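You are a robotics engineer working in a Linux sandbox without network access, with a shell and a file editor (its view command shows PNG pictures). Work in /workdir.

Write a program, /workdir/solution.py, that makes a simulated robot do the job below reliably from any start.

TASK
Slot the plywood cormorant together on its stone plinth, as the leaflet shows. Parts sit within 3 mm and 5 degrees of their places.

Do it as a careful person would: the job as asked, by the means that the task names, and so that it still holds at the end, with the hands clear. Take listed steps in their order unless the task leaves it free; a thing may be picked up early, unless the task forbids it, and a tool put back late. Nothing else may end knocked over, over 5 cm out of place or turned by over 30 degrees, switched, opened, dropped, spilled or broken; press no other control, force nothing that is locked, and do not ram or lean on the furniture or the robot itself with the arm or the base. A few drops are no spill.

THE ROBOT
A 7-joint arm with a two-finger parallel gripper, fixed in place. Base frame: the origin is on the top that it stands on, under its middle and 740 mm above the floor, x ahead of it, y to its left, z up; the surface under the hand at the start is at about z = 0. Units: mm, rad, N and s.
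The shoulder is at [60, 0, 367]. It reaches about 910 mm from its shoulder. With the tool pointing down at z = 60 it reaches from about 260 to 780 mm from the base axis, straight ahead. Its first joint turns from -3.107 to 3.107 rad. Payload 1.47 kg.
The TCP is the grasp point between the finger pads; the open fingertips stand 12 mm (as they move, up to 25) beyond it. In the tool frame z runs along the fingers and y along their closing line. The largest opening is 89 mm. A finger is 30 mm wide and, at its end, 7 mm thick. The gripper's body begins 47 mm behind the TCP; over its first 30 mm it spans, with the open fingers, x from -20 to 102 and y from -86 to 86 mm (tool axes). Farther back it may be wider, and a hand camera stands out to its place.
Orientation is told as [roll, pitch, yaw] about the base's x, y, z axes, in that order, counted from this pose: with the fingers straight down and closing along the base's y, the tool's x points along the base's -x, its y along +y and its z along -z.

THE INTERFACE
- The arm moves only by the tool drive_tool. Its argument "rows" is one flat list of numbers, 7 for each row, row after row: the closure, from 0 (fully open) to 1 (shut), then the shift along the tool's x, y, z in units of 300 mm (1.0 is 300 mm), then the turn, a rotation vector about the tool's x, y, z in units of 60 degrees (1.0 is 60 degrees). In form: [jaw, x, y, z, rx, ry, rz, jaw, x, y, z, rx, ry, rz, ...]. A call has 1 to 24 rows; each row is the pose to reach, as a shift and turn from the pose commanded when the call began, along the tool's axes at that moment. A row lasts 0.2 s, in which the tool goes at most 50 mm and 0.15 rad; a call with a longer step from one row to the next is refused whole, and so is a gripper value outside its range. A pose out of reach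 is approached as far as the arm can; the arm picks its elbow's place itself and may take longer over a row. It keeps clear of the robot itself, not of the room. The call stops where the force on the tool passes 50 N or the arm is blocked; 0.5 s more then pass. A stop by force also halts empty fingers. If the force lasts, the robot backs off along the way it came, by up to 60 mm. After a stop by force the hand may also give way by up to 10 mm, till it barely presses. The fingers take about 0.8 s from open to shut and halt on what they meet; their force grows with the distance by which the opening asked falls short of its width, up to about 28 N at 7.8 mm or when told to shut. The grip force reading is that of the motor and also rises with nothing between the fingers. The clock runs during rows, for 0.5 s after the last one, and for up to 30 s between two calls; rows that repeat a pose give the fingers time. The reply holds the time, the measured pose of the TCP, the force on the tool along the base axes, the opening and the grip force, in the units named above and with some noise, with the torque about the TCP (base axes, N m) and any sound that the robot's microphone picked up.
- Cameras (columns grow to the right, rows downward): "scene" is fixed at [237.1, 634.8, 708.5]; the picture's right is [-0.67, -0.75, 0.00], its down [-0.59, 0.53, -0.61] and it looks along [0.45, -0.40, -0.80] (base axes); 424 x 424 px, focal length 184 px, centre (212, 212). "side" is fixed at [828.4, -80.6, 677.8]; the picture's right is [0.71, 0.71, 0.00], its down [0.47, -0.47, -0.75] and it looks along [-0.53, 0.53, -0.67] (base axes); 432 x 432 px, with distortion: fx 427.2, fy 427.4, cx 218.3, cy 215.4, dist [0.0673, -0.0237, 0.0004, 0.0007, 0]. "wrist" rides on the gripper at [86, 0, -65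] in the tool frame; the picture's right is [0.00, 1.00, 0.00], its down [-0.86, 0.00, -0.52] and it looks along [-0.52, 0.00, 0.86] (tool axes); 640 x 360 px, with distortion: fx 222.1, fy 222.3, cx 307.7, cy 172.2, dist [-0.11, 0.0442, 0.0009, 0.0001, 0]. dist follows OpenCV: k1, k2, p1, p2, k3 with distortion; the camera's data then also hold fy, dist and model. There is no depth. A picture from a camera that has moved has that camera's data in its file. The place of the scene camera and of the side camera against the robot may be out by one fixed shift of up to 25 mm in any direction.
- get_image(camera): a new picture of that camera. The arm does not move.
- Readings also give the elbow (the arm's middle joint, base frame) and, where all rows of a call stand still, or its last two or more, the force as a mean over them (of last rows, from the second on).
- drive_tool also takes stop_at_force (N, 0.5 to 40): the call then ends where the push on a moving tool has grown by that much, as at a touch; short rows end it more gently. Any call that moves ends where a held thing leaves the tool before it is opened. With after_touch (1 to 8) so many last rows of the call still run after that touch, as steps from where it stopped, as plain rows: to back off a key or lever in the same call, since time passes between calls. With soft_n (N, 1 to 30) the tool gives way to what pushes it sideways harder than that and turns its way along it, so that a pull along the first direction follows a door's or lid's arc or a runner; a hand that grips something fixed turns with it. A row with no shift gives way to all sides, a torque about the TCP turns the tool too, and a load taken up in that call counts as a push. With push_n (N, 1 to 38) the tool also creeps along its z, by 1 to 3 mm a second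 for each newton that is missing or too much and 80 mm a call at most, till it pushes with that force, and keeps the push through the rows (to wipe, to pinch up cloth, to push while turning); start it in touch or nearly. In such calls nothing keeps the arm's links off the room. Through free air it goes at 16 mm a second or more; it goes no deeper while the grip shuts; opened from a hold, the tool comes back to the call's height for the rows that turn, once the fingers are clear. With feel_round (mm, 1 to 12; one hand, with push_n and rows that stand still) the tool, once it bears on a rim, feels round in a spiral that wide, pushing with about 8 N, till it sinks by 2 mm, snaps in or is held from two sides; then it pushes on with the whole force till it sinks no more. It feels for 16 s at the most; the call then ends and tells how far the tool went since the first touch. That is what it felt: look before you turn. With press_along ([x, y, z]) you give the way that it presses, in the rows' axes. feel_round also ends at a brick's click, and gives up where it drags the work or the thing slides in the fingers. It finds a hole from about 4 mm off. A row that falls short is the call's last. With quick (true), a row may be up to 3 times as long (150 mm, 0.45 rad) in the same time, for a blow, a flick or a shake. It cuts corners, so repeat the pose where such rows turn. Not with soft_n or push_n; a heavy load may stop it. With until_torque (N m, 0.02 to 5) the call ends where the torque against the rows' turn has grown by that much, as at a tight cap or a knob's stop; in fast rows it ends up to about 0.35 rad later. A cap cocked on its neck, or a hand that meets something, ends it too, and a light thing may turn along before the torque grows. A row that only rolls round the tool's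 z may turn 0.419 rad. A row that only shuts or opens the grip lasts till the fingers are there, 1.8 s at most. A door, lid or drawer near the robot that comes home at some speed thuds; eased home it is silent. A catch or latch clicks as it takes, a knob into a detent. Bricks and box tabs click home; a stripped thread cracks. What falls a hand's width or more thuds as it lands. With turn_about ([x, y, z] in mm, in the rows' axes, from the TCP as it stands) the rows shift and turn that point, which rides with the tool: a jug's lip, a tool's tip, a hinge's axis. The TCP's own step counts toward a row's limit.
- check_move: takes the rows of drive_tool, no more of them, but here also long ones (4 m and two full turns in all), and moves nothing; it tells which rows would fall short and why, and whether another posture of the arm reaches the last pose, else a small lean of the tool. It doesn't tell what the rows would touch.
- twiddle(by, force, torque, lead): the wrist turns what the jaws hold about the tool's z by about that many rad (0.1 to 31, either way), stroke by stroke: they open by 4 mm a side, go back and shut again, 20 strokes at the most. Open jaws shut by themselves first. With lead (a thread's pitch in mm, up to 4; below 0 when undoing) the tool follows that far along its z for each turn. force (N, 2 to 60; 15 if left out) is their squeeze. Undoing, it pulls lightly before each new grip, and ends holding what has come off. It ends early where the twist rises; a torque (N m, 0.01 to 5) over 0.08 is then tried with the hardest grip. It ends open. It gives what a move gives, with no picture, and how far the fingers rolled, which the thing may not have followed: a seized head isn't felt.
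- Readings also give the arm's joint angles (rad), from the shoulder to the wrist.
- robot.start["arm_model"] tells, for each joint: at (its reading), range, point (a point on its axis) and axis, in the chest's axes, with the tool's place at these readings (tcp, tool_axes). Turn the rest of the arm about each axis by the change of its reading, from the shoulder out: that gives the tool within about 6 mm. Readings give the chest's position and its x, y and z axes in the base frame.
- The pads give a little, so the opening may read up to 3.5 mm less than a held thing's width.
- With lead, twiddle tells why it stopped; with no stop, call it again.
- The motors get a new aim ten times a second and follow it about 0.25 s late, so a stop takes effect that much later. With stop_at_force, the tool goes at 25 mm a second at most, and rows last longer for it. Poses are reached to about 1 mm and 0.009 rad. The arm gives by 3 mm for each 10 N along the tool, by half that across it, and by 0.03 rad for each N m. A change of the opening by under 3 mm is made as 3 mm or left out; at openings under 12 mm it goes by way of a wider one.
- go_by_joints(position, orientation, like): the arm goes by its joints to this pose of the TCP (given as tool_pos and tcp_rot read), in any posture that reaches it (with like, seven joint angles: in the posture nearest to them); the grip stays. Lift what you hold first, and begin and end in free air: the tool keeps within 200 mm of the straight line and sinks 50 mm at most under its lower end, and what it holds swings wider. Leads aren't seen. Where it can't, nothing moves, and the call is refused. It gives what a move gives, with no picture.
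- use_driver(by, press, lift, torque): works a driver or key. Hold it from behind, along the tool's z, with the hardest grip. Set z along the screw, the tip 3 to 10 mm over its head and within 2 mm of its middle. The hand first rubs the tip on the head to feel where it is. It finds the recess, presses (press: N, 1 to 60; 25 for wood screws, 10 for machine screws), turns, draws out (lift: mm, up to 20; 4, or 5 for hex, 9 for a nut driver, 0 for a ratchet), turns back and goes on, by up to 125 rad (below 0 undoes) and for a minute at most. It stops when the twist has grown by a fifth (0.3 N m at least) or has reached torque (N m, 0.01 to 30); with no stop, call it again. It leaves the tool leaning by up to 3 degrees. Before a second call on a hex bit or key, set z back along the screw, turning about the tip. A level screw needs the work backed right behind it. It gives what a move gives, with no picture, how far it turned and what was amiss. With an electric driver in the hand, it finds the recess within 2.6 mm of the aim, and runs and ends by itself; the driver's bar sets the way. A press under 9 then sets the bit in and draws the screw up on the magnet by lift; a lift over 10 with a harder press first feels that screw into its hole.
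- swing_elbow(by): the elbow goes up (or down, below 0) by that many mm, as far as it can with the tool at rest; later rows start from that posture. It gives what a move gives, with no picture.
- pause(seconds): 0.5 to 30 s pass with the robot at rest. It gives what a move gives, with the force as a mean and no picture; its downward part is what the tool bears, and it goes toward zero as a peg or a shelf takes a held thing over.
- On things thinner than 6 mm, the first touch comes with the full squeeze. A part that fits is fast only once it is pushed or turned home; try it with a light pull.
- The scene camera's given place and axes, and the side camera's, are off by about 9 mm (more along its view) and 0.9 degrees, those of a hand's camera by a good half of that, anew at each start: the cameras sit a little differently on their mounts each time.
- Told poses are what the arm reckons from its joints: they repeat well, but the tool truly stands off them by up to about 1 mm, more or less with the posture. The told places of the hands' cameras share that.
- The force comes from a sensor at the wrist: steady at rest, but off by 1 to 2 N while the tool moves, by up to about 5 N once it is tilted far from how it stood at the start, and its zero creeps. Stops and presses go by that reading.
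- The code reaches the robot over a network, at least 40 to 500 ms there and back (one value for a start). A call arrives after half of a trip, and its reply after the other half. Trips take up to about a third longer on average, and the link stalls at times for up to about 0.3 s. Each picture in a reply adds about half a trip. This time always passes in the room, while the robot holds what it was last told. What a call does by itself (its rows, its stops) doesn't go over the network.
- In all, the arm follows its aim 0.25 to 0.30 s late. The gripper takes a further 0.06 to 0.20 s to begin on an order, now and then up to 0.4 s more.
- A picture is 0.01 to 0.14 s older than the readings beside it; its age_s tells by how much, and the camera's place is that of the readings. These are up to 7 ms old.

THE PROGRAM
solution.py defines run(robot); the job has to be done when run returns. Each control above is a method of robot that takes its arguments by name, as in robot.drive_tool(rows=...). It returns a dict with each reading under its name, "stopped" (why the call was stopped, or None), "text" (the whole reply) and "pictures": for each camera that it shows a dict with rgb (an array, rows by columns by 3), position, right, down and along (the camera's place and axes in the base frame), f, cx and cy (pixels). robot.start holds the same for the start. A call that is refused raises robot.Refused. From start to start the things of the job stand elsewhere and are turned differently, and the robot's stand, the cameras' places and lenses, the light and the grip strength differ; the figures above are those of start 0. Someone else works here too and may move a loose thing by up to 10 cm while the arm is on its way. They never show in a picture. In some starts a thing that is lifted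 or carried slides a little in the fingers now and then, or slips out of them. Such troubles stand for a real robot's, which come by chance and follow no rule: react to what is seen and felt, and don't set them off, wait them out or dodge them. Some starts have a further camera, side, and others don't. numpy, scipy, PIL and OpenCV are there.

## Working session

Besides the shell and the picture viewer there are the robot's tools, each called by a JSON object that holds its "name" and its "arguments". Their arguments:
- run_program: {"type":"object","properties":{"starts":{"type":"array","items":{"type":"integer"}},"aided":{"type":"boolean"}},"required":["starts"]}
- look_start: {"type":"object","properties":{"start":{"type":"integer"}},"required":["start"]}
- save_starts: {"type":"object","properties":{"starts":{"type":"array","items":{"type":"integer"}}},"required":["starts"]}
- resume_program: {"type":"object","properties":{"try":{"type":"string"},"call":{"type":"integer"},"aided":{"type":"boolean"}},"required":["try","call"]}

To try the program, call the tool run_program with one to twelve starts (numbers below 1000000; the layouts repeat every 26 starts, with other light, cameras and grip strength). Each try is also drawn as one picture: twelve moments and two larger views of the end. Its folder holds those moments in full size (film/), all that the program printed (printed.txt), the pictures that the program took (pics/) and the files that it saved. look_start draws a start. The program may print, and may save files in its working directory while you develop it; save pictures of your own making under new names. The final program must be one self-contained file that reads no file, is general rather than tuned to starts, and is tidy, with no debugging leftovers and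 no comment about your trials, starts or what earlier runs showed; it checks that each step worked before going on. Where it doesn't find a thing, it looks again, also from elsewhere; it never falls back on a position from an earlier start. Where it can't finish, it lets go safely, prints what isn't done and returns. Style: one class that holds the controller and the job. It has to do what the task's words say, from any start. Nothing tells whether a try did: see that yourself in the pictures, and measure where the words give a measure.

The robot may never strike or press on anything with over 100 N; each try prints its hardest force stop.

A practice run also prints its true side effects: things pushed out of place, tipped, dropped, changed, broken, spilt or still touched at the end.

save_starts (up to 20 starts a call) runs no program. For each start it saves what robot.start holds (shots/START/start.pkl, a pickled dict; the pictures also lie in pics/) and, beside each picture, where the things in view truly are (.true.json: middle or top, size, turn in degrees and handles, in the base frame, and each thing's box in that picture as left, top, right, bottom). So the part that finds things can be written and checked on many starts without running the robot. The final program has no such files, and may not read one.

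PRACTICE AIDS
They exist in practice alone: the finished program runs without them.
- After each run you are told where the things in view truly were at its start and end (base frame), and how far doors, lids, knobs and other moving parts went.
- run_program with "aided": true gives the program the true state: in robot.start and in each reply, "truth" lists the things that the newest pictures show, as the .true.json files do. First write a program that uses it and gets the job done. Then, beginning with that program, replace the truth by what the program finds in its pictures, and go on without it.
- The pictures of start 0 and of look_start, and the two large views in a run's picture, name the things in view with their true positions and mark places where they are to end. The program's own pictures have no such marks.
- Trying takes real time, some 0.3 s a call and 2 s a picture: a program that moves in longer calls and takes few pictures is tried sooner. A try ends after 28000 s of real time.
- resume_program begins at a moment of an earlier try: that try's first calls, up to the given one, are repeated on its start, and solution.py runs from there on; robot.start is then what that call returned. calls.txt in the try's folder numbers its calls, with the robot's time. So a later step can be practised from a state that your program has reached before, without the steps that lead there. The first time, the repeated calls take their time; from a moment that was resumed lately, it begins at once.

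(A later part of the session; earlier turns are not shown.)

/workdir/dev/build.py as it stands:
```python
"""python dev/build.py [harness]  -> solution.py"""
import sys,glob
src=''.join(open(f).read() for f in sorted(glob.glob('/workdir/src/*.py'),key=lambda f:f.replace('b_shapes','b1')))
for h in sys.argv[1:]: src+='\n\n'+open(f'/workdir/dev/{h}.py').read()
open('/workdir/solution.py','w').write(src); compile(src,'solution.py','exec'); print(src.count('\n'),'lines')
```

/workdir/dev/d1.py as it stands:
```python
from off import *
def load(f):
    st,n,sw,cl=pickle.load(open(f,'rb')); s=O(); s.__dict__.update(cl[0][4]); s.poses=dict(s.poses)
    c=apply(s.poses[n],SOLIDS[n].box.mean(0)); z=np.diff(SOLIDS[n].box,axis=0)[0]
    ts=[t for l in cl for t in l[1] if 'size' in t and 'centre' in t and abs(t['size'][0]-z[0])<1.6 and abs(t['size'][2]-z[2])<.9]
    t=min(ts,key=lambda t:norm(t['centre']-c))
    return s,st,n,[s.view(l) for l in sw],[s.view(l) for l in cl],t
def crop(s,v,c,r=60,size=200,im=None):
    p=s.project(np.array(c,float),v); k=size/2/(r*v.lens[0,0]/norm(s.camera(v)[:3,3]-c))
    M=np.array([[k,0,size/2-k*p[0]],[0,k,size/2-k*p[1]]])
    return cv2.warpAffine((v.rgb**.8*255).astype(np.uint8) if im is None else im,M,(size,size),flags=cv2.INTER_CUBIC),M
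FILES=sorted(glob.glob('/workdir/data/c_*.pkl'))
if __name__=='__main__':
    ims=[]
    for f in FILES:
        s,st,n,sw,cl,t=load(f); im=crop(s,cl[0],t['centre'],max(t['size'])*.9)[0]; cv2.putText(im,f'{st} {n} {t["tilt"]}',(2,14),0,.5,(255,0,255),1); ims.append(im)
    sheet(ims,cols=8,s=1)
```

```bash
cd /workdir; sed -n 1,270p src/e_job.py
```

```text
    # ---- finding things ----

    def tour(self, poses):
        """Takes a picture from each of the poses that can be reached."""
        for pose in poses:
            if self.travel(pose, STROKE):
                yield self.look()

    def overview(self):
        """Looks over the table from high up until the plinth shows. Gives that picture."""
        for azimuth, pitch in itertools.product((25, -20, 70), (-25, -5)):
            self.drive(shift((410 - self.tool()[2, 3]) * Z) @ self.tool(), 30)
            pose = shift(60 * X) @ turn(Z, azimuth) @ shift((400, 0, 430)) @ turn(Y, pitch) @ turn(X, 180)
            self.swing(pose, self.solve(pose))
            view = self.look()
            score, plinth = self.spot_plinth([view], self.camera(view)[:3, 3])
            if score > 0.6:
                self.poses['plinth'] = plinth
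                return view
        raise RuntimeError('the plinth is not to be seen')

    def sweep(self, middle):
        """Pictures of the board from above its four quarters, from slightly different places each time."""
        views = []
        for x, y in np.array(((-180, -80), (180, -80), (180, 80), (-180, 80))) + self.random.uniform(-20, 20, (4, 2)):
            over = [middle @ shift((x * inset, y, 260)) @ turn(Z, yaw * np.sign(y)) @ turn(X, 180)
                    for inset in (1, 0.5) for yaw in (90, -90)]
            views += itertools.islice(self.tour(over), 1)
        return views

    def explore(self):
        """Finds the plinth, calibrates the hand's camera on it, and finds the board, the parts and their racks."""
        views = [self.overview()]
        self.balance_white(views[0])
        plinth = self.poses['plinth']
        self.walls = [plinth @ turn(Z, side) @ shift(195 * Y) for side in (0, 180)]
        azimuth = np.degrees(np.arctan2(plinth[1, 3], plinth[0, 3] - 60))
        views += self.tour(viewpoint(apply(plinth, 30 * Z), distance, azimuth + yaw, pitch, roll)
                           for distance, yaw, pitch, roll in ((320, 135, 0, 0), (300, 90, 10, 20), (290, 45, -20, 0),
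                                                              (310, -45, 0, -20), (290, -90, -20, 0),
                                                              (310, -135, 10, 0)))
        views += self.sweep(plinth)
        poses, support = self.fit(['plinth'], views, (10, 10, 3, 0, 0, 5), (10, 6, 3, 1.5), mount=(6, 6, 6, 1, 1, 1))
        if support < 0.75:
            raise RuntimeError('the plinth could not be measured')
        self.poses.update(poses)
        self.ground, board = poses['plinth'][2, 3], self.spot_board(views)
        for name in PARTS:
            self.seek(name, views, [plan_grid(board, *BOARD[:2], 4)], 0.3, 0.5)
        if 'body' not in self.poses:
            raise RuntimeError('the body was not found')
        behind = apply(inv(board), self.poses['body'][:3, 3])[1] > 0
        self.walls = [board @ turn(Z, 0 if behind else 180) @ shift((BOARD[1] + 10) * Y)]
        self.racks = {name: self.poses[name] for name in PARTS if name in self.poses and self.standing(self.poses[name])}
        self.board, self.headroom = shift((self.ground - board[2, 3]) * Z) @ board, 0

    def survey(self):
        """Finds the sculpture and all loose parts anew."""
        self.doubt, self.headroom = True, 190
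        views = self.sweep(self.board)
        known, (_, spotted) = self.poses['plinth'], self.spot_plinth(views, self.board[:3, 3])
        fits = []
        for pose in (known, spotted, spotted @ turn(Z, 180)):
            self.poses.update(self.carried(self.stack('plinth'), pose))
            poses, _ = self.fit(['plinth'], views, (5, 5, 1, 0, 0, 3), (12, 6, 3, 1.5))
            self.poses.update(self.carried(self.stack('plinth'), poses['plinth']))
            poses, support = self.fit(self.stack('plinth'), views, (1, 1, 1, 0, 0, 1))
            fits.append((support + 0.1 * (pose is known), poses['plinth']))
        self.poses.update(self.carried(self.stack('plinth'), max(fits, key=rating)[1]))
        if not self.measure_sculpture(views):
            self.poses.update(self.carried(self.stack('plinth'), known))
            raise RuntimeError('the sculpture was not found')
        areas = [plan_grid(self.board, BOARD[0] + margin, BOARD[1] + margin, 5) for margin in (10, 200)]
        for name in PARTS[len(self.built):]:
            self.seek(name, views, areas, 0.02, 0.5)
        self.doubt, self.headroom = False, 0

    def seek(self, name, views, areas, least, sure):
        """Tells whether a loose part shows with the least support, and corrects or forgets its pose.

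        Until its support is sure, the grids of places in areas are searched one after another.
        """
        found = [(least, None)] + ([self.measure(name, self.poses[name], views)] if name in self.poses else [])
        for area, standing in itertools.product(areas, (True, False)):
            if max(map(rating, found)) < sure:
                found += [self.measure(name, pose, views) for pose in self.search(name, views, area, standing)]
        support, pose = max(found, key=rating)
        if pose is not None and support < sure:
            centre = shift(SOLIDS[name].centre)
            rolled = [pose @ centre @ turn(Y, roll) @ inv(centre) for roll in range(20, 360, 20)]
            support, pose = max(found + [self.measure(name, guess, views) for guess in rolled], key=rating)
        if pose is not None:
            self.poses[name] = pose
        return pose is not None

    def standing(self, pose):
        return tilt(pose) < 12 and abs(pose[2, 3] - self.ground) < 2

    def measure(self, name, guess, views):
        """Corrects a guess at a loose part's pose. Gives how well the pictures bear it out, and the pose."""
        def rate(pose, spread, bonus):
            self.poses[name] = pose
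            poses, support = self.fit([name], views, spread, pivot=pose @ shift(SOLIDS[name].centre))
            self.poses.update(poses)
            return support + bonus - self.blemish(name, views), self.poses.pop(name)

        results = [rate(guess, (4, 4, 4, 5, 5, 5), 0)]
        if tilt(guess) < 12 and abs(guess[2, 3] - self.ground) < 5:
            support, pose = rate(shift((*guess[:2, 3], self.ground)) @ turn(Z, heading(guess)), (5, 5, 0.5, 0, 0, 5), 0.15)
            if self.standing(pose):
                results.append((support, shift((self.ground - pose[2, 3]) * Z) @ pose))
        return max(results, key=rating)

    def close_looks(self, name):
        """Takes pictures of a thing from nearby: from four sides, and then squarely at its faces."""
        pose, obstacles = self.poses[name], self.obstacles()
        target = apply(pose, SOLIDS[name].centre)
        facing = heading(pose @ turn(Z, 90)) if not lying(pose) else heading(pose)
        for slant, yaws in ((0.6, [facing + 45 + 90 * k for k in range(4)]), (0.95, [facing, facing + 180])):
            while yaws:
                yaw = min(yaws, key=lambda yaw: abs(wrap(np.radians(yaw - heading(self.tool())))))
                yaws.remove(yaw)
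                poses = (leaned_out(viewpoint(target, distance, yaw, slant=slant), target, lean)
                         for lean in (0, 15, 30) for distance in range(190, 300, 25))
                roomy = (pose for pose in poses
                         if self.clearance(pose, STROKE, obstacles, 23) > 22 and self.strain([pose]) < 3)
                yield from itertools.islice(self.tour(roomy), 1)

    def locate(self, name):
        """Measures a loose part from nearby; one that may have moved gets all the looks and a search."""
        if name not in self.poses:
            self.doubt = True
            raise RuntimeError(f'the {name} part was not found')
        views, place = [], apply(self.poses[name], SOLIDS[name].centre)
        for view in self.close_looks(name):
            views.append(view)
            if len(views) > 1 and name not in self.handled:
                known = self.poses[name]
                support, pose = self.measure(name, known, views)
                if support > 0.5 and self.standing(pose) and difference(pose, self.racks.get(name, pose))[0] < 5:
                    self.poses[name] = self.racks[name] = pose
                    return
                self.poses[name] = known
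        if len(views) < 2 or not self.seek(name, views, [plan_grid(shift(place), 90, 90, 4)], 0.3, 1):
            self.decoys.append((name, place))
            self.doubt = True
            raise RuntimeError(f'the {name} part is not where it seemed to be')

    # ---- the sculpture ----

    def stack(self, base):
        """A thing and all that has been built onto it."""
        return [base] + [name for part in self.built if JOINTS[part].base == base for name in self.stack(part)]

    def carried(self, names, pose):
        """The poses of things when the first goes to that pose and the rest go along."""
        return {name: pose @ inv(self.poses[names[0]]) @ self.poses[name] for name in names}

    def seat(self, name):
        return self.poses[JOINTS[name].base] @ JOINTS[name].seat

    def measure_sculpture(self, views):
        """Corrects the sculpture's place, and its lean in the joints. Tells whether the pictures show it there.

        A body that has left the plinth no longer counts as built, nor what was on it.
        """
        for names in (self.stack('plinth'), ['plinth']):
            poses, support = self.fit(names, views, (5, 5, 1, 0, 0, 3))
            if support > 0.5:
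                break
        else:
            return False
        self.poses.update(self.carried(self.stack('plinth'), poses['plinth']))
        if 'body' in self.built:
            support, poses = max(
                (self.fit(self.stack('body'), views, spread, reaches)[::-1]
                 for spread, reaches in (((0.5, 0.3, 0.5, 1, 0.5, 0.3), (3, 1.5)), ((2, 1, 2, 2, 4, 1), (12, 6, 3, 1.5)))),
                key=lambda fit: fit[0] - 0.05 * abs(fit[1]['body'][2, 0]) * 57)
            if support > 0.3:
                self.poses.update(poses)
            elif self.doubt:
                del self.built[1:]
            else:
                return False
        self.level('plinth', self.ground)
        if 'body' in self.built:
            self.level('body', self.seat('body')[2, 3] + 30 * abs(self.poses['body'][2, 0]))
        return True

    def level(self, base, height):
        """Corrects the known height of a thing and of all that it bears."""
        self.poses.update(self.carried(self.stack(base), shift((height - self.poses[base][2, 3]) * Z) @ self.poses[base]))

    def cocked(self):
        return 'body' in self.built and abs(self.poses['body'][2, 0]) > 0.03

    def press_body(self):
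        """Presses the body home with the shut fingers, over the middle of its foot."""
        body, obstacles = self.poses['body'], self.obstacles()
        points = apply(inv(body), np.vstack([apply(self.poses[name], SOLIDS[name].cloud) for name in self.stack('body')]))
        points = points[(abs(points[:, 0]) < 15) & (abs(points[:, 1]) < 25)]
        top = apply(body, points[points[:, 2].argmax()])
        poses = [shift(top + 10 * Z) @ turn(Z, heading(body) + yaw) @ DOWN @ shift(-fingertip(6) * Z)
                 for yaw in range(0, 360, 90)]
        pose = min(poses, key=lambda pose: self.strain([pose]) + self.crowding([pose], 6, obstacles))
        if self.travel(pose, 6):
            self.lower(pose[2, 3] - 16, 12)
            self.drive(shift(40 * Z) @ pose, 10)
        self.doubt = True

    def inspect(self, name):
        """Tells whether a part is seen to sit in its seat, and counts it as built if so."""
        views, centre = [], shift(SOLIDS[name].centre)
        for view in self.close_looks(name):
            views.append(view)
            if len(views) > 1 and self.measure_sculpture(views):
                seat = self.poses[name] = self.seat(name)
                poses, support = self.fit([name], views, (2, 2, 3, 2, 2, 2), pivot=seat @ centre)
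                distance, angle = difference(seat @ centre, poses[name] @ centre)
                if support > 0.4 and distance < 2.5 and angle < 4.5:
                    self.built.append(name)
                    return True
        return False

    # ---- choosing a grip ----

    def strain(self, poses):
        """A cost for nearing the wrist's or the elbow's limit at these poses; infinite if one is out of reach."""
        postures = [self.solve(pose) for pose in poses]
        if any(joints is None for joints in postures):
            return np.inf
        elbow, wrist = np.array(postures)[:, [3, 6]].T
        return 10 * max(0, 0.7 - elbow.min()) + 8 * max(0, abs(wrist).max() - 2.5) + 0.3 * np.ptp(wrist)

    def crowding(self, poses, opening, obstacles):
        """A cost for the hand's nearness to things at these poses; infinite if it would touch one."""
        gap = 5
        for pose in poses:
            gap = self.clearance(pose, opening, obstacles, gap)
            if gap < 0.5:
                return np.inf
        return 2 * (5 - gap)

    def exit(self, name, pose, obstacles):
        """The shifts by which a part leaves its place: straight up, or first out from under an overhang."""
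        points = apply(pose, SOLIDS[name].cloud[::3])
        ways = [[45 * Z]] + [[lift * Z, lift * Z + aside, 45 * Z + aside]
                             for distance, lift, yaw in itertools.product((25, 50, 80), (25, 14), range(0, 360, 45))
                             for aside in [apply(turn(Z, yaw), distance * X)]]
        for shifts in ways:
            corners = [shift(offset) for offset in (14 * Z, *shifts, shifts[-1] + 110 * Z)]
            if all(np.isinf(obstacles.query(apply(step, points), distance_upper_bound=3)[0]).all()
                   for start, end in zip(corners, corners[1:]) for step in path(start, end, 4)):
                return shifts
        return ways[0]

    def berths(self, grip, opening, seats, play, obstacles, trials):
        """Tries the seats that seem roomiest for a grip.

        Yields the cost, the seat, and by how much, up to the play, the hand has to stop short of it.
        """
        costs = slant_cost(seats @ grip) + 0.15 * tilt(seats)
        seats, costs = seats[costs < np.inf], costs[costs < np.inf]
        balls = np.einsum('nij,bj->nbi', (seats @ grip)[:, :3], np.insert(HAND_BALLS[:, :3], 3, 1, axis=1))
        room = (obstacles.query(balls, distance_upper_bound=110)[0] - HAND_BALLS[:, 3]).min(1, initial=25)
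        stretch = np.maximum(abs(norm(balls[:, -1] - SHOULDER, axis=1) - 480) - 130, 0)
        for index in np.argsort(costs - 0.4 * room + 0.1 * stretch + self.random.uniform(0, 3, len(seats)))[:trials]:
            place, rise = seats[index] @ grip, 0
            while rise <= play and (gap := self.clearance(shift(rise * Z) @ place, opening, obstacles.data, 2)) < 1.8:
```

```bash
cd /workdir; sed -n 271,530p src/e_job.py; cat dev/h.py dev/drop.py
```

```text
                rise += 2 - gap
            if rise <= play:
                stations = [shift(height * Z) @ place for height in (rise + 5, 30, 50, 70, 95)]
                cost = costs[index] + 0.3 * rise + self.crowding(stations, opening, obstacles.data)
                if cost < np.inf and (strain := self.strain([place, shift(50 * Z) @ place])) < np.inf:
                    yield cost + strain, seats[index], rise

    def plan(self, name, grips, seats, joint):
        """A good way to take a part to one of the seats, or None."""
        pose, others, seats = self.poses[name], cKDTree(self.obstacles(name)), np.reshape(seats, (-1, 4, 4))
        around, shifts = np.vstack([others.data, apply(pose, SOLIDS[name].cloud)]), self.exit(name, pose, others)
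        best, limit = None, np.inf
        for cost, grip, opening in sorted(((cost + slant_cost(pose @ grip), grip, opening)
                                           for cost, grip, opening in grips), key=rating):
            if cost >= limit:
                break
            cost += slant_cost(seats[::1 + len(seats) // 200] @ grip).min(initial=np.inf) / 2
            pick = shift(2 * (opening > 20) * Z) @ pose @ grip
            ready = pick @ shift(-45 * Z)
            if cost < limit:
                cost += self.crowding([pick, pick @ shift(-20 * Z), ready, shift(50 * Z) @ ready], opening, around)
            if cost < limit:
                leaving = [shift(offset) @ pick for offset in (3 * Z, 15 * Z, *shifts, shifts[-1] + 45 * Z)]
                cost += self.crowding(leaving, max(6, opening - 12), others.data)
            if cost < limit:
                cost += self.strain([pick, ready, shift(45 * Z) @ pick])
            for extra, seat, rise in self.berths(grip, opening, seats, joint.play, others, 12) if cost < limit else ():
                if cost + extra < limit:
                    limit = cost + extra - 0.3
                    best = SimpleNamespace(grip=grip, opening=opening, exit=shifts, seat=seat, rise=rise, joint=joint)
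        return best

    def free_seats(self, name, attitudes):
        """Poses on the bare board with room for a part, in these attitudes turned every way about the vertical."""
        shape, obstacles, seats = SOLIDS[name], self.obstacles(name), []
        low = cKDTree(obstacles[(obstacles[:, 2] > self.ground + 3) & (obstacles[:, 2] < 130), :2])
        places = plan_grid(self.board, *BOARD[:2], 25).reshape(-1, 3)
        for yaw, attitude in itertools.product(range(0, 360, 20), attitudes):
            pose = turn(Z, yaw) @ frame(attitude[:3, :3]) @ shift(-shape.centre)
            points = apply(pose, shape.cloud)
            spread = places[:, None] + points[::len(points) // 60]
            free = np.isinf(low.query(spread[..., :2], distance_upper_bound=12)[0]).all(1)
            free &= (abs(apply(inv(self.board), places)[:, :2]) < np.subtract(BOARD[:2], 20)).all(1)
            seats += [shift(place - points[:, 2].min() * Z) @ pose for place in places[free]]
        return np.reshape(seats, (-1, 4, 4))

    def stands(self, name, least=-1):
        """Seats in which a part stands upright, or with its z rising by more than least, each lot with its joint.

        They lie in the empty racks and, for the low parts, on the bare board.
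        """
        def empty(rack):
            return all(norm(apply(pose, SOLIDS[other].centre)[:2] - rack[:2, 3]) > 35
                       for other, pose in self.poses.items() if other != name)

        poses = [stance for stance in stances(name) if stance[2, 2] > min(least, 0.99)]
        racks = [rack @ shift(np.mean(RAIL_ENDS[other]) * X) for other, rack in self.racks.items()
                 if other == name or name != 'body']
        racked = [rack @ turn(Z, flip) @ pose for rack in filter(empty, racks) for flip in (0, 180) for pose in poses]
        free = self.free_seats(name, [pose for pose in poses if name in RIB_SLOTS and tilt(pose) < 35])
        return [(np.reshape(racked, (-1, 4, 4)), INTO_RACK), (free, ONTO_FOOT)]

    def handy_seats(self, name, grips, stands):
        """Flat poses on the board from which a part can be taken to one of the stands."""
        flat = shift((self.ground + 3) * Z) @ turn(X, np.copysign(90, self.poses[name][2, 1]))
        flat = shift(self.board[:3, 3] * (1, 1, 0)) @ flat
        seats, others, found = self.free_seats(name, [flat]), cKDTree(self.obstacles(name)), []
        cloud = apply(flat, SOLIDS[name].cloud)
        for cost, grip, opening in sorted(grips, key=lambda grip: grip[0] + slant_cost(flat @ grip[1])):
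            if len(found) > 60 or slant_cost(flat @ grip) == np.inf:
                break
            if self.clearance(shift(2 * Z) @ flat @ grip, opening, cloud, 1) > 0.7:
                onward = (berth for stand, joint in stands
                          for berth in self.berths(grip, opening, stand, joint.play, others, 6))
                if next(onward, None):
                    found += [seat for _, seat, _ in self.berths(grip, opening, seats, 4, others, 12)]
        return found

    # ---- handling ----

    def pick(self, name, way):
        """Takes a part and lifts it clear."""
        pose = self.poses[name] @ way.grip
        if not self.travel(pose @ shift(-45 * Z), way.opening):
            raise RuntimeError(f'there is no way to the {name} part')
        self.handled.add(name)
        self.settle(pose @ shift(-28 * Z))
        if not self.drive(pose, 4, stop_at_force=5) and difference(self.tool(), pose)[0] > 4:
            self.release(way.opening)
            raise RuntimeError(f'the fingers met something beside the {name} part')
        self.set_fingers(0)
        if not max(3, way.opening - 20) < self.now['width'] < way.opening - 3:
            self.release(way.opening)
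            raise RuntimeError(f'the fingers missed the {name} part')
        error = inv(self.tool()) @ pose
        self.held, self.grip = name, way.grip @ shift(-error[:3, 3] * (1, 0, 1))
        *via, goal = (shift(offset) @ self.tool() for offset in way.exit)
        self.move(goal, 5, via=via, stop_at_force=15)

    def release(self, opening):
        """Lets go and draws the fingers back."""
        self.held = None
        self.set_fingers(opening)
        self.drive(self.tool() @ shift(-45 * Z), 12)

    def lower(self, height, push):
        """Goes down to a height. After a touch the hand gives way, which leads it toward a slot's middle."""
        for turn_number in range(4):
            start = self.tool()
            if self.drive(shift((height - start[2, 3]) * Z) @ start, 1.5, stop_at_force=push):
                return
            if self.tool()[2, 3] < height + 2 or turn_number and start[2, 3] - self.tool()[2, 3] < 0.5:
                return

    def peck(self, way, offset):
        """Lifts the held part a little, shifts it to an offset from its seat and lowers it.

        Tells whether it was free to shift. It is never drawn far up, since a wedged part would lift the work.
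        """
        home, lifted = way.seat @ shift(offset) @ self.grip, shift(3 * Z) @ self.tool()
        free = self.drive(shift((lifted - home)[2, 3] * Z) @ home, 0.6, via=[lifted], stop_at_force=4)
        self.lower(home[2, 3] + way.rise, way.joint.push)
        return free

    def insert(self, way):
        """Feels the held part into its seat and lets go, unless it meets no slot of the sculpture at all."""
        joint, home, aim, stops, resisted = way.joint, way.seat @ self.grip, np.zeros(3), [], 0
        self.settle(shift((joint.entry + 7) * Z) @ home)
        self.lower(home[2, 3] + way.rise - (joint is ONTO_FOOT), joint.push)
        for pecks_left in range(12 if joint.leeway.size else 0, 0, -1):
            stops.append(((self.tool() - home)[2, 3], aim))
            (deepest, best), (highest, _) = min(stops, key=rating), max(stops, key=rating)
            slid = max(0, highest - joint.entry)
            wedged = joint.base in PARTS and len(stops) > 1 and 4 < stops[-2][0] - stops[-1][0] < 10
            if deepest - slid < max(joint.play, way.rise + 1.5) or wedged or resisted > 2:
                break
            if pecks_left == 1 and deepest > joint.entry - 4 and not resisted and joint.base != 'board':
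                return False
            aim = likeliest_offset(stops, joint.leeway) if pecks_left > 1 else best
            resisted += not self.peck(way, aim)
        self.release(way.opening)
        return True

    def carry(self, way):
        if not self.travel(shift((way.joint.entry + 20) * Z) @ way.seat @ self.grip, 0):
            raise RuntimeError(f'there is no way to carry the {self.held} part')

    def aim(self, name, way):
        """Corrects the sculpture's place across a part's slot by a picture. Tells whether it shows there."""
        base, seat = way.joint.base, self.seat(name)
        names = ['orange', 'yellow', 'red'] if base == 'orange' else self.stack(base)
        poses, support = self.fit(names, [self.look()], (0, 2, 0, 0, 0, 0.5 * (base == 'plinth')), pivot=seat)
        if support > 0.18:
            self.poses.update(poses)
            way.seat = self.seat(name) @ inv(seat) @ way.seat
        return support > 0.18

    def fit_in(self, name, way):
        """Slots the held part into the sculpture."""
        self.carry(way)
        hover = self.tool()
        if not self.aim(name, way):
            self.doubt = True
            raise RuntimeError('the sculpture is not where it was')
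        if not self.insert(way):
            self.move(hover, 5, stop_at_force=15)
            raise RuntimeError(f'the {name} part does not go in')

    def set_down(self, way):
        self.carry(way)
        self.insert(way)

    def put_back(self):
        """Stands the held part in an empty rack or, failing that, sets it down wherever it can."""
        name, opening = self.held, min(self.now['width'] + 10, STROKE)
        self.drive(shift(20 * Z) @ self.tool(), 5, stop_at_force=15)
        for seats, joint in (*self.stands(name), (self.free_seats(name, [self.poses[name]]), ONTO_FACE)):
            way = self.held and self.plan(name, [(0, self.grip, opening)], seats, joint)
            if way:
                self.attempt(self.set_down, way)
        if self.held:
            self.lower(self.ground, ONTO_FACE.push)
            self.release(opening)
            self.doubt = True

    def transfer(self, name, grips, seats, joint):
        """Moves a part to one of the seats, if there is a way. Tells whether there was."""
        way = self.plan(name, grips, seats, joint)
        if way:
            self.pick(name, way)
            self.set_down(way)
        return bool(way)

    def rescue(self, name):
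        """Brings a part that cannot be fitted from where it is one step on: onto its foot, or to a better place."""
        pose, grips = self.poses[name], [*face_grips(name), *edge_grips(name)]
        stands = self.stands(name)[::-1] if lying(pose) else self.stands(name, pose[2, 2] + 0.2)
        if not (any(self.transfer(name, grips, *stand) for stand in stands)
                or self.transfer(name, grips, self.handy_seats(name, grips, self.stands(name)), ONTO_FACE)
                or self.transfer(name, grips, self.free_seats(name, [pose]), ONTO_FACE)):
            raise RuntimeError(f'the {name} part cannot be taken from where it is')

    # ---- the job ----

    def install(self, name):
        """One step toward bringing a part to its seat."""
        centre = SOLIDS[name].centre
        if name in self.poses and norm(apply(self.poses[name] - self.seat(name), centre)) < 10 and self.inspect(name):
            return
        self.locate(name)
        seats = [self.seat(name) @ flip for flip in flips(name)]
        way = self.plan(name, top_grips(name), seats, JOINTS[name])
        if not way:
            self.rescue(name)
            return
        self.pick(name, way)
        self.fit_in(name, way)
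        if not self.inspect(name):
            raise RuntimeError(f'the {name} part does not sit in its place')

    def let_go(self):
        """Frees the fingers after a setback."""
        if self.held:
            self.put_back()
        elif self.opening == 0:
            self.release(min(self.now['width'] + 14, STROKE))

    def step(self):
        self.let_go()
        if self.board is None:
            self.explore()
        if self.doubt:
            self.survey()
        if self.cocked():
            self.press_body()
        else:
            self.install(PARTS[len(self.built)])

    def attempt(self, action, *arguments):
        try:
            action(*arguments)
        except (RuntimeError, self.robot.Refused) as setback:
            print(f'Setback: {setback}.')

    def build(self):
        steps = Counter()
        while len(self.built) < len(PARTS) and steps[len(self.built)] < 24:
            steps[len(self.built)] += 1
            self.attempt(self.step)
        self.attempt(self.let_go)
        self.attempt(self.drive, shift(max(0, 330 - self.tool()[2, 3]) * Z) @ self.tool(), 30)
        missing = PARTS[len(self.built):]
        print(f'Not done: {", ".join(missing)}.' if missing else 'The cormorant is complete.')


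def run(robot):
    Cormorant(robot).build()
import pickle,time,traceback
np.set_printoptions(precision=1,suppress=True,linewidth=200)
def six(T): return np.r_[T[:3,3],np.degrees(rotation_vector(T))]
class Dev(Cormorant):
    log=[]; tag=''; truth=[]; full=[]
    def say(s,*a):
        s.full.append('%.0f '%s.now['t']+' '.join(str(x) for x in a))
    def look(s):
        r=s.robot; got=[]
        s.robot=SimpleNamespace(get_image=lambda camera:(got.append(r.get_image(camera=camera)),got[0])[1])
        try: v=super().look()
        finally: s.robot=r
        d=got[0]; s.truth=d.get('truth') or []; s.watch(); v.n=len(s.log)
        st=dict(poses={k:p.copy() for k,p in s.poses.items()},racks=dict(s.racks),built=list(s.built),held=s.held,grip=s.grip,mount=s.mount.copy(),white=s.white,ground=s.ground,board=s.board,walls=s.walls,headroom=s.headroom)
        s.log.append((s.tag,s.truth,{k:x for k,x in s.now.items() if k not in('pictures','truth')},dict(d['pictures']['wrist']),st)); return v
    last={}
    def watch(s):
        for t in s.truth:
            if 'size' not in t or 'centre' not in t: continue
            if t['name'] in('stone plinth','sculpture board'):
                o=s.last.get(t['name'])
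                if o and norm(np.subtract(o['centre'],t['centre']))>2.5: s.say('MOVED',t['name'],o['centre'],t['centre'],o['yaw'],t['yaw']); print(s.full[-1])
                s.last[t['name']]=t
    def off(s,n,T=None):
        T=s.poses[n] if T is None else T; b=SOLIDS[n].box; c=apply(T,b.mean(0)); z=b[1]-b[0]
        ts=[t for t in s.now.get('truth') or s.truth if 'size' in t and 'centre' in t and abs(t['size'][0]-z[0])<1.6 and abs(t['size'][2]-z[2])<.9]
        P=s.last.get('stone plinth')
        if not ts or not P: return '?'
        t=min(ts,key=lambda t:norm(t['centre']-c)); d=P['centre']-apply(s.poses['plinth'],15*Z)
        return '%s tilt %s'%(T[:3,:3].T@(t['centre']-c-d),t['tilt'])
    def fit(s,names,views,spread,*a,**k):
        p,sup=super().fit(names,views,spread,*a,**k); n=names[0]; c=shift(SOLIDS[n].centre)
        s.say('   fit',n,len(names),[v.n for v in views] if len(views)<5 else len(views),six(inv(s.poses[n]@c)@p[n]@c),'%.2f'%sup); return p,sup
    def survey(s):
        s.tag='survey'; s.say('survey'); super().survey(); s.say('mount',s.mount,'ground %.1f'%s.ground,'missing',[n for n in PARTS if n not in s.poses])
    def explore(s):
        s.tag='explore'; super().explore(); s.say('mount',s.mount,'ground %.1f'%s.ground,'missing',[n for n in PARTS if n not in s.poses])
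    def locate(s,n):
        s.tag='loc_'+n; super().locate(n); s.say('located',n,s.off(n),'est tilt %.0f lean %.0f'%(tilt(s.poses[n]),np.degrees(np.arcsin(abs(s.poses[n][2,1])))),apply(inv(s.board)@s.poses[n],SOLIDS[n].centre))
    def inspect(s,n):
        s.tag='insp_'+n; ok=super().inspect(n); s.say('INSPECT',n,ok,s.off(n,s.seat(n))); s.story+=[n+'.']*(ok and n in s.troubled); return ok
    troubled=set()
    def plan(s,n,*a,**k):
        t=time.process_time(); w=super().plan(n,*a,**k); s.say('plan',n,w and 'rise %.1f %s'%(w.rise,six(w.grip@DOWN)),'cpu %.1f'%(time.process_time()-t)); return w
    def pick(s,n,w):
        s.tag='pick_'+n
        if s.joint: s.story.append('%s>%s%.0f'%('face' if w.opening<=20 else 'edge','rack' if s.joint is INTO_RACK else 'foot' if s.joint is ONTO_FOOT else 'board',tilt(w.seat))); s.say('TRANSFER',n,s.story[-1],'tilts %.0f %.0f'%(180-tilt(s.poses[n]@w.grip),180-tilt(w.seat@w.grip)),'open %.0f'%w.opening,'exit',w.exit[-1]); s.joint=None
        super().pick(n,w); s.tag='held_'+n; s.say('picked',n,s.now['width'],s.off(n))
    home=None
    def lower(s,z,push):
        super().lower(z,push)
        if s.home is not None and s.held:
            h=(s.tool()-s.home)[2,3]; e=inv(s.aimed)@s.tool()@inv(s.grip); s.say('peck %.1f'%h,'rise %.1f'%s.rise,'at',e[:2,3],s.off(s.held),s.note); s.note=''; s.n+=1
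    def peck(s,*a):
        s.jams+=[1]; free=super().peck(*a)
        if not free: s.full[-1]+=' R'
        return free
    def insert(s,w):
        seat,j=w.seat,w.joint
        s.aimed=seat; s.home=seat@s.grip; s.rise=w.rise; s.note=''; s.n=0
        if j.base=='board': s.look()
        try: return super().insert(w)
        finally:
            s.home=None
            if s.n>3: s.story.append('p%d'%s.n)
    def press_body(s): s.say('PRESS',np.degrees(s.poses['body'][2,0])); s.story.append('PRESS'); super().press_body()
    def take(s,r):
        if r.get('sound'): s.say('sound',r['sound'])
        if r['stopped'] and 'force' not in r['stopped'] and 'push' not in r['stopped']: s.say('stopped',r['stopped'][:80])
        super().take(r)
    def drive(s,g,step,**k):
        ok=super().drive(g,step,**k)
        if not ok and k.get('stop_at_force',99)>12: s.say('STOP',s.now['stopped'],s.now['ft_force'],six(inv(s.tool())@g),s.now['joint angles'])
        return ok
    jams=[]
    def swing(s,g,q):
        t=s.now['t']; q0=s.now['joint angles']; super().swing(g,q); s.say('   swing dq %.2f t %.1f err %.2f'%(abs(q-q0).max(),s.now['t']-t,abs(q-s.now['joint angles']).max()),np.array(difference(g,s.tool())))
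    def route(s,g,o):
        r=super().route(g,o)
        if r is None: s.say('no route',s.tool()[:3,3],g[:3,3])
        return r
    def attempt(s,f,*a):
        try: f(*a)
        except (RuntimeError,s.robot.Refused) as e: s.say('SETBACK',e); s.story.append('!'+str(e).replace('the ','')[:34])
    story=[]; cap=1900
    def step(s):
        if s.now['t']>s.cap and not s.held: raise TimeoutError('cap')
        super().step()
    def transfer(s,n,g,seats,j):
        s.joint=j; s.seats=seats; ok=super().transfer(n,g,seats,j); s.joint=None; return ok
    joint=None
HARNESS=[Dev]
def run(robot):
    j=HARNESS[-1](robot); t=time.time()
    try: j.build()
    except TimeoutError: print('CAP',j.built[-1:])
    except Exception: traceback.print_exc()
    finally:
        print(' '.join(j.story)); print('t',j.now['t'],'pics',len(j.log),'real %.0f cpu %.0f'%(time.time()-t,time.process_time()),'jams',len(j.jams))
        open('full.txt','w').write('\n'.join(j.full)+'\n'); pickle.dump(j.log,open('log.pkl','wb'))
class Drop(Dev):
    dropping=None
    def drive(s,goal,step,via=(),**k):
        if s.held not in s.plans or not len(via): return super().drive(goal,step,via=via,**k)
        d=s.plans.pop(s.held); c=[s.tool(),*via,goal]; P=[p for a,b in zip(c,c[1:]) for p in path(a,b,step)]
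        i=int(np.clip(d*len(P),0,len(P)-1))
        if i>15: super().drive(P[i-12],step,via=P[:i-12]); P=P[i-11:]; i=11
        P=[s.tool()] if d<0 else P[:i+3]
        rows=[(1 if j<i else .8,*e[:3,3]/300,*rotation_vector(e)*3/np.pi) for j,e in enumerate(inv(s.tool())@np.array(P+P[-1:]*2))]
        n,s.held=s.held,None; s.take(s.robot.drive_tool(rows=np.ravel(rows).tolist())); del s.poses[n]; s.doubt=True; s.troubled.add(n)
        s.say('DROP',n,'%.2f'%d,s.tool()[:3,3]); raise RuntimeError('DROP '+n)
    def build(s):
        rng=np.random.default_rng(int(abs(sum(s.now['joint angles']))*1e4+s.now['pictures']['wrist']['rgb'].sum()))
        s.plans={n:rng.uniform(0,1) for n in (rng.choice(list(RIB_SLOTS)),rng.choice(PARTS))}; super().build()
HARNESS.append(Drop)
```

```bash
cd /workdir; cp -r src tmp/src_bak3; python dev/build.py; cat dev/p2.py; cat dev/off.py; cat dev/lg.sh; ls runs | tail -30; ls dev
```

```text
1372 lines
from p1 import *
def state(run,n):
    L=pickle.load(open(f'/workdir/runs/{run}/log.pkl','rb')); l=[l for l in L if l[0]=='loc_'+n][0]
    st=int(run.split('start')[1]); s=P(SimpleNamespace(start=pickle.load(open(f'/workdir/shots/{st}/start.pkl','rb')))); s.__dict__.update(l[4]); s.now=l[2]; s.acts=[]; s.calls=0; s.headroom=0
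    s.racks.setdefault('wave',s.poses['wave'] if 'wave' not in s.built else s.racks.get('wave'))
    s.racks={k:v for k,v in s.racks.items() if v is not None}
    return s
if __name__=='__main__':
  for run in sys.argv[1].split(','):
    for n in sys.argv[2].split(','):
        s=state(run,n)
        for sg,yaw in ((90,20),(-90,110),(90,200)):
            s.poses[n]=s.random.choice(s.free_seats(n,[turn(X,sg)])); s.acts=[]; t=time.process_time()
            for k in range(4):
                w=s.plan(n,top_grips(n),[s.seat(n)@q for q in flips(n)],JOINTS[n])
                if w: s.acts.append('OK'); break
                try: s.rescue(n)
                except RuntimeError as e: s.acts.append('NONE'); break
            print(run[4:],n,*s.acts,'%.0fs'%(time.process_time()-t),flush=True)
import pickle,glob,sys,time
src="".join(open(f"/workdir/src/{f}.py").read() for f in ("a_geometry","b_shapes","b2_solids","b3_paint","b4_grips","c_motion","d_vision","e_job"))
exec(compile(src,'/tmp/off_src.py','exec')); open('/tmp/off_src.py','w').write(src)
from sheet import sheet,label as caption
np.set_printoptions(precision=2,suppress=True,linewidth=200)
RACK=dict(wave=(240,-110),body=(90,115),white=(-300,-110),yellow=(-195,40),orange=(-300,-35),red=(-195,-35),brown=(-195,-110),tail=(-300,40),wing1=(242,40),wing2=(232,-35))
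class O(Cormorant):
    def __init__(s): s.mount=np.zeros(6); s.white=np.ones(3,np.float32); s.poses={}; s.ground=12; s.random=np.random.default_rng(0)
    def tool(s): return frame(Rotation.from_euler('xyz',s.now['tcp_rot']).as_matrix()@DOWN[:3,:3],s.now['tool_pos'])
    def view(s,l):
        s.now=l[2]; s.robot=SimpleNamespace(get_image=lambda camera:dict(pictures=dict(wrist=l[3]))); v=s.look(); v.tag=l[0]; v.truth=l[1]; return v
    def draw(s,v,names,k=2,reach=1.5):
        im=cv2.resize((v.rgb**.8*255*(.6+.4*v.clear[...,None])).astype(np.uint8),None,fx=k,fy=k,interpolation=cv2.INTER_CUBIC)
        for n in names:
            for P,c in ((s.silhouette(n,s.poses,v)[1],(255,0,255)),(s.edges(n,s.poses,v,reach)[1],(0,255,0))):
                for p in P: cv2.circle(im,tuple(np.round(((p+.5)*k-.5)*16).astype(int)),12,c,-1,cv2.LINE_AA,4)
        return caption(im,v.tag)
def six(T): return np.r_[T[:3,3],np.degrees(rotation_vector(T))]
RUNS=sorted(glob.glob('/workdir/runs/01[12]_*/log.pkl'))
# lg.sh run from to [pattern to drop]
awk -v a=$2 -v b=$3 '$1>=a && $1<=b' /workdir/runs/$1/full.txt | grep -vE "swing dq|^[0-9]+ +fit |mount|plan \w+ None${4:+|$4}" | sed -E 's/  +/ /g; s/\[ /[/g; s/ \]/]/g; s/cpu.*//' | cut -c1-130
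017_start2
017_start20
017_start4
017_start6
017_start9
018_start0
019_start11
019_start12
019_start14
019_start15
019_start18
019_start21
019_start22
019_start23
019_start24
019_start3
019_start5
019_start8
020_start10
020_start13
020_start14
020_start15
020_start16
020_start17
020_start2
020_start20
020_start24
020_start25
020_start4
020_start7
base.py
build.py
cal.pkl
cal0.py
cal1.py
col.py
collect.py
colours.pkl
d1.py
d10.py
d11.py
d2.py
d3.py
d4.py
d5.py
d6.py
d7.py
d8.py
d9.py
data.py
drop.py
e1.py
e2.py
e3.py
ed.py
ex.py
ex2.py
faces.py
gold.pkl
h.py
lg.sh
lib.py
off.py
p1.py
p2.py
p3.py
pk.py
probe.py
shapes.py
sheet.py
slides.py
survey.py
t1.py
t2.py
t3.py
t4.py
t5.py
t6.py
t7.py
t8.py
tr.py
v1.py
v2.py
vis.py
x2.npy
```

{"name": "run_program", "arguments": {"starts": [52,58,61,45]}}

```text
start 52: the program ran to its end; ended at 677 s after 302 calls; force stops 0; side effects: none; picture: runs/021_start52/film.png
truly, at the start (base frame, mm): cormorant body section middle [265.0, 464.0, 95.0], turned 90.0 degrees; plywood rib middle [490.0, 175.0, 31.0], turned 90.0 degrees; plywood rib middle [415.0, 175.0, 37.0], turned 90.0 degrees; plywood rib middle [415.0, 70.0, 40.0], turned 90.0 degrees; plywood rib middle [340.0, 175.0, 38.0], turned 90.0 degrees; plywood rib middle [490.0, 70.0, 33.0], turned 90.0 degrees; tail fan middle [340.0, 70.0, 38.0], turned 90.0 degrees; plywood wing middle [415.0, 602.0, 58.0], turned 90.0 degrees; plywood wing middle [340.0, 612.0, 58.0], turned 90.0 degrees; plywood wave middle [490.0, 610.0, 30.0], turned 90.0 degrees
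truly, at the end (base frame, mm): cormorant body section middle [410.0, 374.0, 107.0], turned 90.0 degrees; plywood rib middle [410.0, 308.0, 104.0], turned -1.0 degrees; plywood rib middle [410.0, 335.0, 104.0], turned 2.0 degrees; plywood rib middle [410.0, 362.0, 104.0], turned 2.0 degrees; plywood rib middle [410.0, 389.0, 104.0], turned 2.0 degrees; plywood rib middle [410.0, 416.0, 104.0], turned 3.0 degrees; tail fan middle [410.0, 278.0, 112.0], turned -180.0 degrees; plywood wing middle [428.0, 353.0, 142.0], turned 90.0 degrees; plywood wing middle [392.0, 351.0, 142.0], turned 90.0 degrees; plywood wave middle [452.0, 370.0, 50.0], turned 90.0 degrees; stone plinth middle [417.0, 370.0, 27.0], turned 90.0 degrees; sculpture board middle [380.0, 370.0, 12.0], turned 90.0 degrees; cormorant leaflet middle [57.0, 368.0, 133.0], turned 108.0 degrees
The cormorant is complete.

start 58: the program ran to its end; ended at 846 s after 400 calls; force stops 0; side effects: none; picture: runs/021_start58/film.png
truly, at the start (base frame, mm): cormorant body section middle [265.0, 464.0, 95.0], turned 90.0 degrees; plywood rib middle [490.0, 175.0, 31.0], turned 90.0 degrees; plywood rib middle [415.0, 175.0, 37.0], turned 90.0 degrees; plywood rib middle [415.0, 70.0, 40.0], turned 90.0 degrees; plywood rib middle [340.0, 175.0, 38.0], turned 90.0 degrees; plywood rib middle [490.0, 70.0, 33.0], turned 90.0 degrees; tail fan middle [340.0, 70.0, 38.0], turned 90.0 degrees; plywood wing middle [415.0, 602.0, 58.0], turned 90.0 degrees; plywood wing middle [340.0, 612.0, 58.0], turned 90.0 degrees; plywood wave middle [490.0, 610.0, 30.0], turned 90.0 degrees; stone plinth middle [417.0, 370.0, 27.0], turned 90.0 degrees; sculpture board middle [380.0, 370.0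, 12.0], turned 90.0 degrees; cormorant leaflet middle [36.0, 455.0, 133.0], turned 88.0 degrees
truly, at the end (base frame, mm): cormorant body section middle [410.0, 375.0, 107.0], turned 90.0 degrees; plywood rib middle [410.0, 308.0, 104.0], turned 0.0 degrees; plywood rib middle [410.0, 335.0, 104.0], turned -1.0 degrees; plywood rib middle [410.0, 362.0, 104.0], turned 179.0 degrees; plywood rib middle [410.0, 389.0, 104.0], turned 179.0 degrees; plywood rib middle [410.0, 416.0, 104.0], turned 179.0 degrees; tail fan middle [410.0, 278.0, 112.0], turned 180.0 degrees; plywood wing middle [392.0, 352.0, 142.0], turned 90.0 degrees; plywood wing middle [428.0, 352.0, 142.0], turned 90.0 degrees; plywood wave middle [452.0, 370.0, 50.0], turned 90.0 degrees; stone plinth middle [417.0, 370.0, 27.0], turned 90.0 degrees; sculpture board middle [380.0, 370.0, 12.0], turned 90.0 degrees
Setback: the wave part does not sit in its place.
Setback: the wave part does not sit in its place.
The cormorant is complete.

start 61: the program ran to its end; ended at 718 s after 318 calls; force stops 0; side effects: none; picture: runs/021_start61/film.png
truly, at the start (base frame, mm): cormorant body section middle [315.0, 464.0, 95.0], turned 90.0 degrees; plywood rib middle [540.0, 175.0, 31.0], turned 90.0 degrees; plywood rib middle [465.0, 175.0, 37.0], turned 90.0 degrees; plywood rib middle [465.0, 70.0, 40.0], turned 90.0 degrees; plywood rib middle [390.0, 175.0, 38.0], turned 90.0 degrees; plywood rib middle [540.0, 70.0, 33.0], turned 90.0 degrees; tail fan middle [390.0, 70.0, 38.0], turned 90.0 degrees; plywood wing middle [465.0, 602.0, 58.0], turned 90.0 degrees; plywood wing middle [390.0, 612.0, 58.0], turned 90.0 degrees; plywood wave middle [540.0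, 610.0, 30.0], turned 90.0 degrees; cormorant leaflet middle [129.0, 378.0, 133.0], turned 95.0 degrees; sculpture board middle [430.0, 370.0, 12.0], turned 90.0 degrees; stone plinth middle [467.0, 370.0, 27.0], turned 90.0 degrees
truly, at the end (base frame, mm): cormorant body section middle [460.0, 375.0, 107.0], turned 90.0 degrees; plywood rib middle [460.0, 308.0, 104.0], turned 0.0 degrees; plywood rib middle [460.0, 335.0, 104.0], turned -178.0 degrees; plywood rib middle [460.0, 362.0, 104.0], turned 2.0 degrees; plywood rib middle [460.0, 389.0, 104.0], turned -178.0 degrees; plywood rib middle [460.0, 416.0, 104.0], turned 179.0 degrees; tail fan middle [460.0, 278.0, 112.0], turned 0.0 degrees; plywood wing middle [478.0, 353.0, 142.0], turned 90.0 degrees; plywood wing middle [442.0, 352.0, 142.0], turned 90.0 degrees; plywood wave middle [502.0, 370.0, 50.0], turned 90.0 degrees; stone plinth middle [467.0, 370.0, 27.0], turned 90.0 degrees; sculpture board middle [430.0, 370.0, 12.0], turned 90.0 degrees; cormorant leaflet middle [129.0, 378.0, 133.0], turned 95.0 degrees
The cormorant is complete.

start 45: the program ran to its end; ended at 613 s after 312 calls; force stops 0; side effects: none; picture: runs/021_start45/film.png
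truly, at the start (base frame, mm): cormorant body section middle [315.0, 464.0, 95.0], turned 90.0 degrees; plywood rib middle [540.0, 175.0, 31.0], turned 90.0 degrees; plywood rib middle [465.0, 175.0, 37.0], turned 90.0 degrees; plywood rib middle [465.0, 70.0, 40.0], turned 90.0 degrees; plywood rib middle [390.0, 175.0, 38.0], turned 90.0 degrees; plywood rib middle [540.0, 70.0, 33.0], turned 90.0 degrees; tail fan middle [390.0, 70.0, 38.0], turned 90.0 degrees; plywood wing middle [465.0, 602.0, 58.0], turned 90.0 degrees; plywood wing middle [390.0, 612.0, 58.0], turned 90.0 degrees; plywood wave middle [540.0, 610.0, 30.0], turned 90.0 degrees; stone plinth middle [467.0, 370.0, 27.0], turned 90.0 degrees; sculpture board middle [430.0, 370.0, 12.0], turned 90.0 degrees
truly, at the end (base frame, mm): cormorant body section middle [460.0, 375.0, 107.0], turned 90.0 degrees; plywood rib middle [460.0, 308.0, 104.0], turned 180.0 degrees; plywood rib middle [460.0, 335.0, 104.0], turned 3.0 degrees; plywood rib middle [460.0, 362.0, 104.0], turned -177.0 degrees; plywood rib middle [460.0, 389.0, 104.0], turned 3.0 degrees; plywood rib middle [460.0, 416.0, 104.0], turned 2.0 degrees; tail fan middle [460.0, 278.0, 112.0], turned 0.0 degrees; plywood wing middle [478.0, 353.0, 142.0], turned 90.0 degrees; plywood wing middle [442.0, 351.0, 142.0], turned 90.0 degrees; plywood wave middle [502.0, 370.0, 50.0], turned 90.0 degrees; stone plinth middle [467.0, 370.0, 27.0], turned 90.0 degrees; sculpture board middle [430.0, 370.0, 12.0], turned 90.0 degrees; cormorant leaflet middle [112.0, 366.0, 133.0], turned 94.0 degrees
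The cormorant is complete.
```

```bash
cd /workdir; cat dev/p1.py; grep -n "SETBACK" runs/020_start25/full.txt | head -8; grep -n -i "refus\|no way" runs/020_start25/calls.txt | head -5; tail -5 runs/020_start25/calls.txt | cut -c1-400; grep -n "SETBACK" runs/020_start17/full.txt | head -20
```

```text
from d1 import *
R={**pickle.load(open('/workdir/data/poses0.pkl','rb')),**pickle.load(open('/workdir/data/poses1.pkl','rb'))}
class P(Cormorant):
    def transfer(s,n,grips,seats,joint):
        w=s.plan(n,grips,seats,joint); s.calls+=1
        if w:
            s.acts.append(('rack' if joint is INTO_RACK else 'foot' if joint is ONTO_FOOT else 'board')+'(%s a%.0f r%.0f t%.0f>%.0f)'%('face' if w.opening<=20 else 'edge',tilt(w.seat),w.rise,*[np.degrees(np.arccos(-(T@w.grip)[2,2])) for T in (s.poses[n],w.seat)])); s.poses[n]=shift(np.r_[s.random.normal(0,1.5,2),0])@w.seat@turn(Y,s.random.normal()*2*(joint is ONTO_FACE))
        return bool(w)
    def seat(s,n):
        b=JOINTS[n].base
        return (s.poses[b] if b=='plinth' or b in s.built else s.seat(b))@JOINTS[n].seat
def make(f):
    st,n,sw,cl=pickle.load(open(f,'rb')); s=P(SimpleNamespace(start=pickle.load(open(f'/workdir/shots/{st}/start.pkl','rb')))); s.__dict__.update(cl[0][4]); s.headroom=0; s.now=cl[-1][2]
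    s.poses={k:p for k,p in s.poses.items() if k=='plinth' or k in s.built}
    for k in PARTS[PARTS.index(n)+1:]:
        if k in s.racks: s.poses[k]=s.racks[k]
    s.poses[n]=R[f]; s.acts=[]; s.calls=0
    return s,st,n
if __name__=='__main__':
  for f in FILES[int(sys.argv[1])::2]:
    if R[f] is None: continue
    s,st,n=make(f); t0=time.process_time(); p0=s.poses[n]
    for k in range(4):
        w=s.plan(n,top_grips(n),[s.seat(n)@q for q in flips(n)],JOINTS[n])
        if w: s.acts.append('OK'); break
        try: s.rescue(n)
        except RuntimeError as e: s.acts.append('NONE'); break
    if s.acts!=['OK']: print(st,n,'%.0f'%np.degrees(np.arcsin(abs(p0[2,1]))),apply(inv(s.board)@p0,SOLIDS[n].centre).round(),*s.acts,'%.0fs'%(time.process_time()-t0),flush=True)
148:418 SETBACK DROP brown
217:543 SETBACK the brown part slipped out of the fingers
327:784 SETBACK DROP wing2
384:807 SETBACK it found no way there; nothing moved
385:807 SETBACK it found no way there; nothing moved
386:807 SETBACK it found no way there; nothing moved
387:807 SETBACK it found no way there; nothing moved
388:807 SETBACK it found no way there; nothing moved
359 804.6 s go_by_joints
360 804.8 s get_image
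361 807.0 s go_by_joints
362 807.3 s get_image
363 845.9 s drive_tool
114:263 SETBACK DROP yellow
213:423 SETBACK it found no way there; nothing moved
246:470 SETBACK it found no way there; nothing moved
278:512 SETBACK it found no way there; nothing moved
311:555 SETBACK it found no way there; nothing moved
343:597 SETBACK it found no way there; nothing moved
375:638 SETBACK it found no way there; nothing moved
407:679 SETBACK it found no way there; nothing moved
440:719 SETBACK it found no way there; nothing moved
472:763 SETBACK it found no way there; nothing moved
504:808 SETBACK it found no way there; nothing moved
540:877 SETBACK the yellow part slipped out of the fingers
635:996 SETBACK the yellow part slipped out of the fingers
696:1063 SETBACK the fingers missed the yellow part
779:1240 SETBACK DROP orange
```

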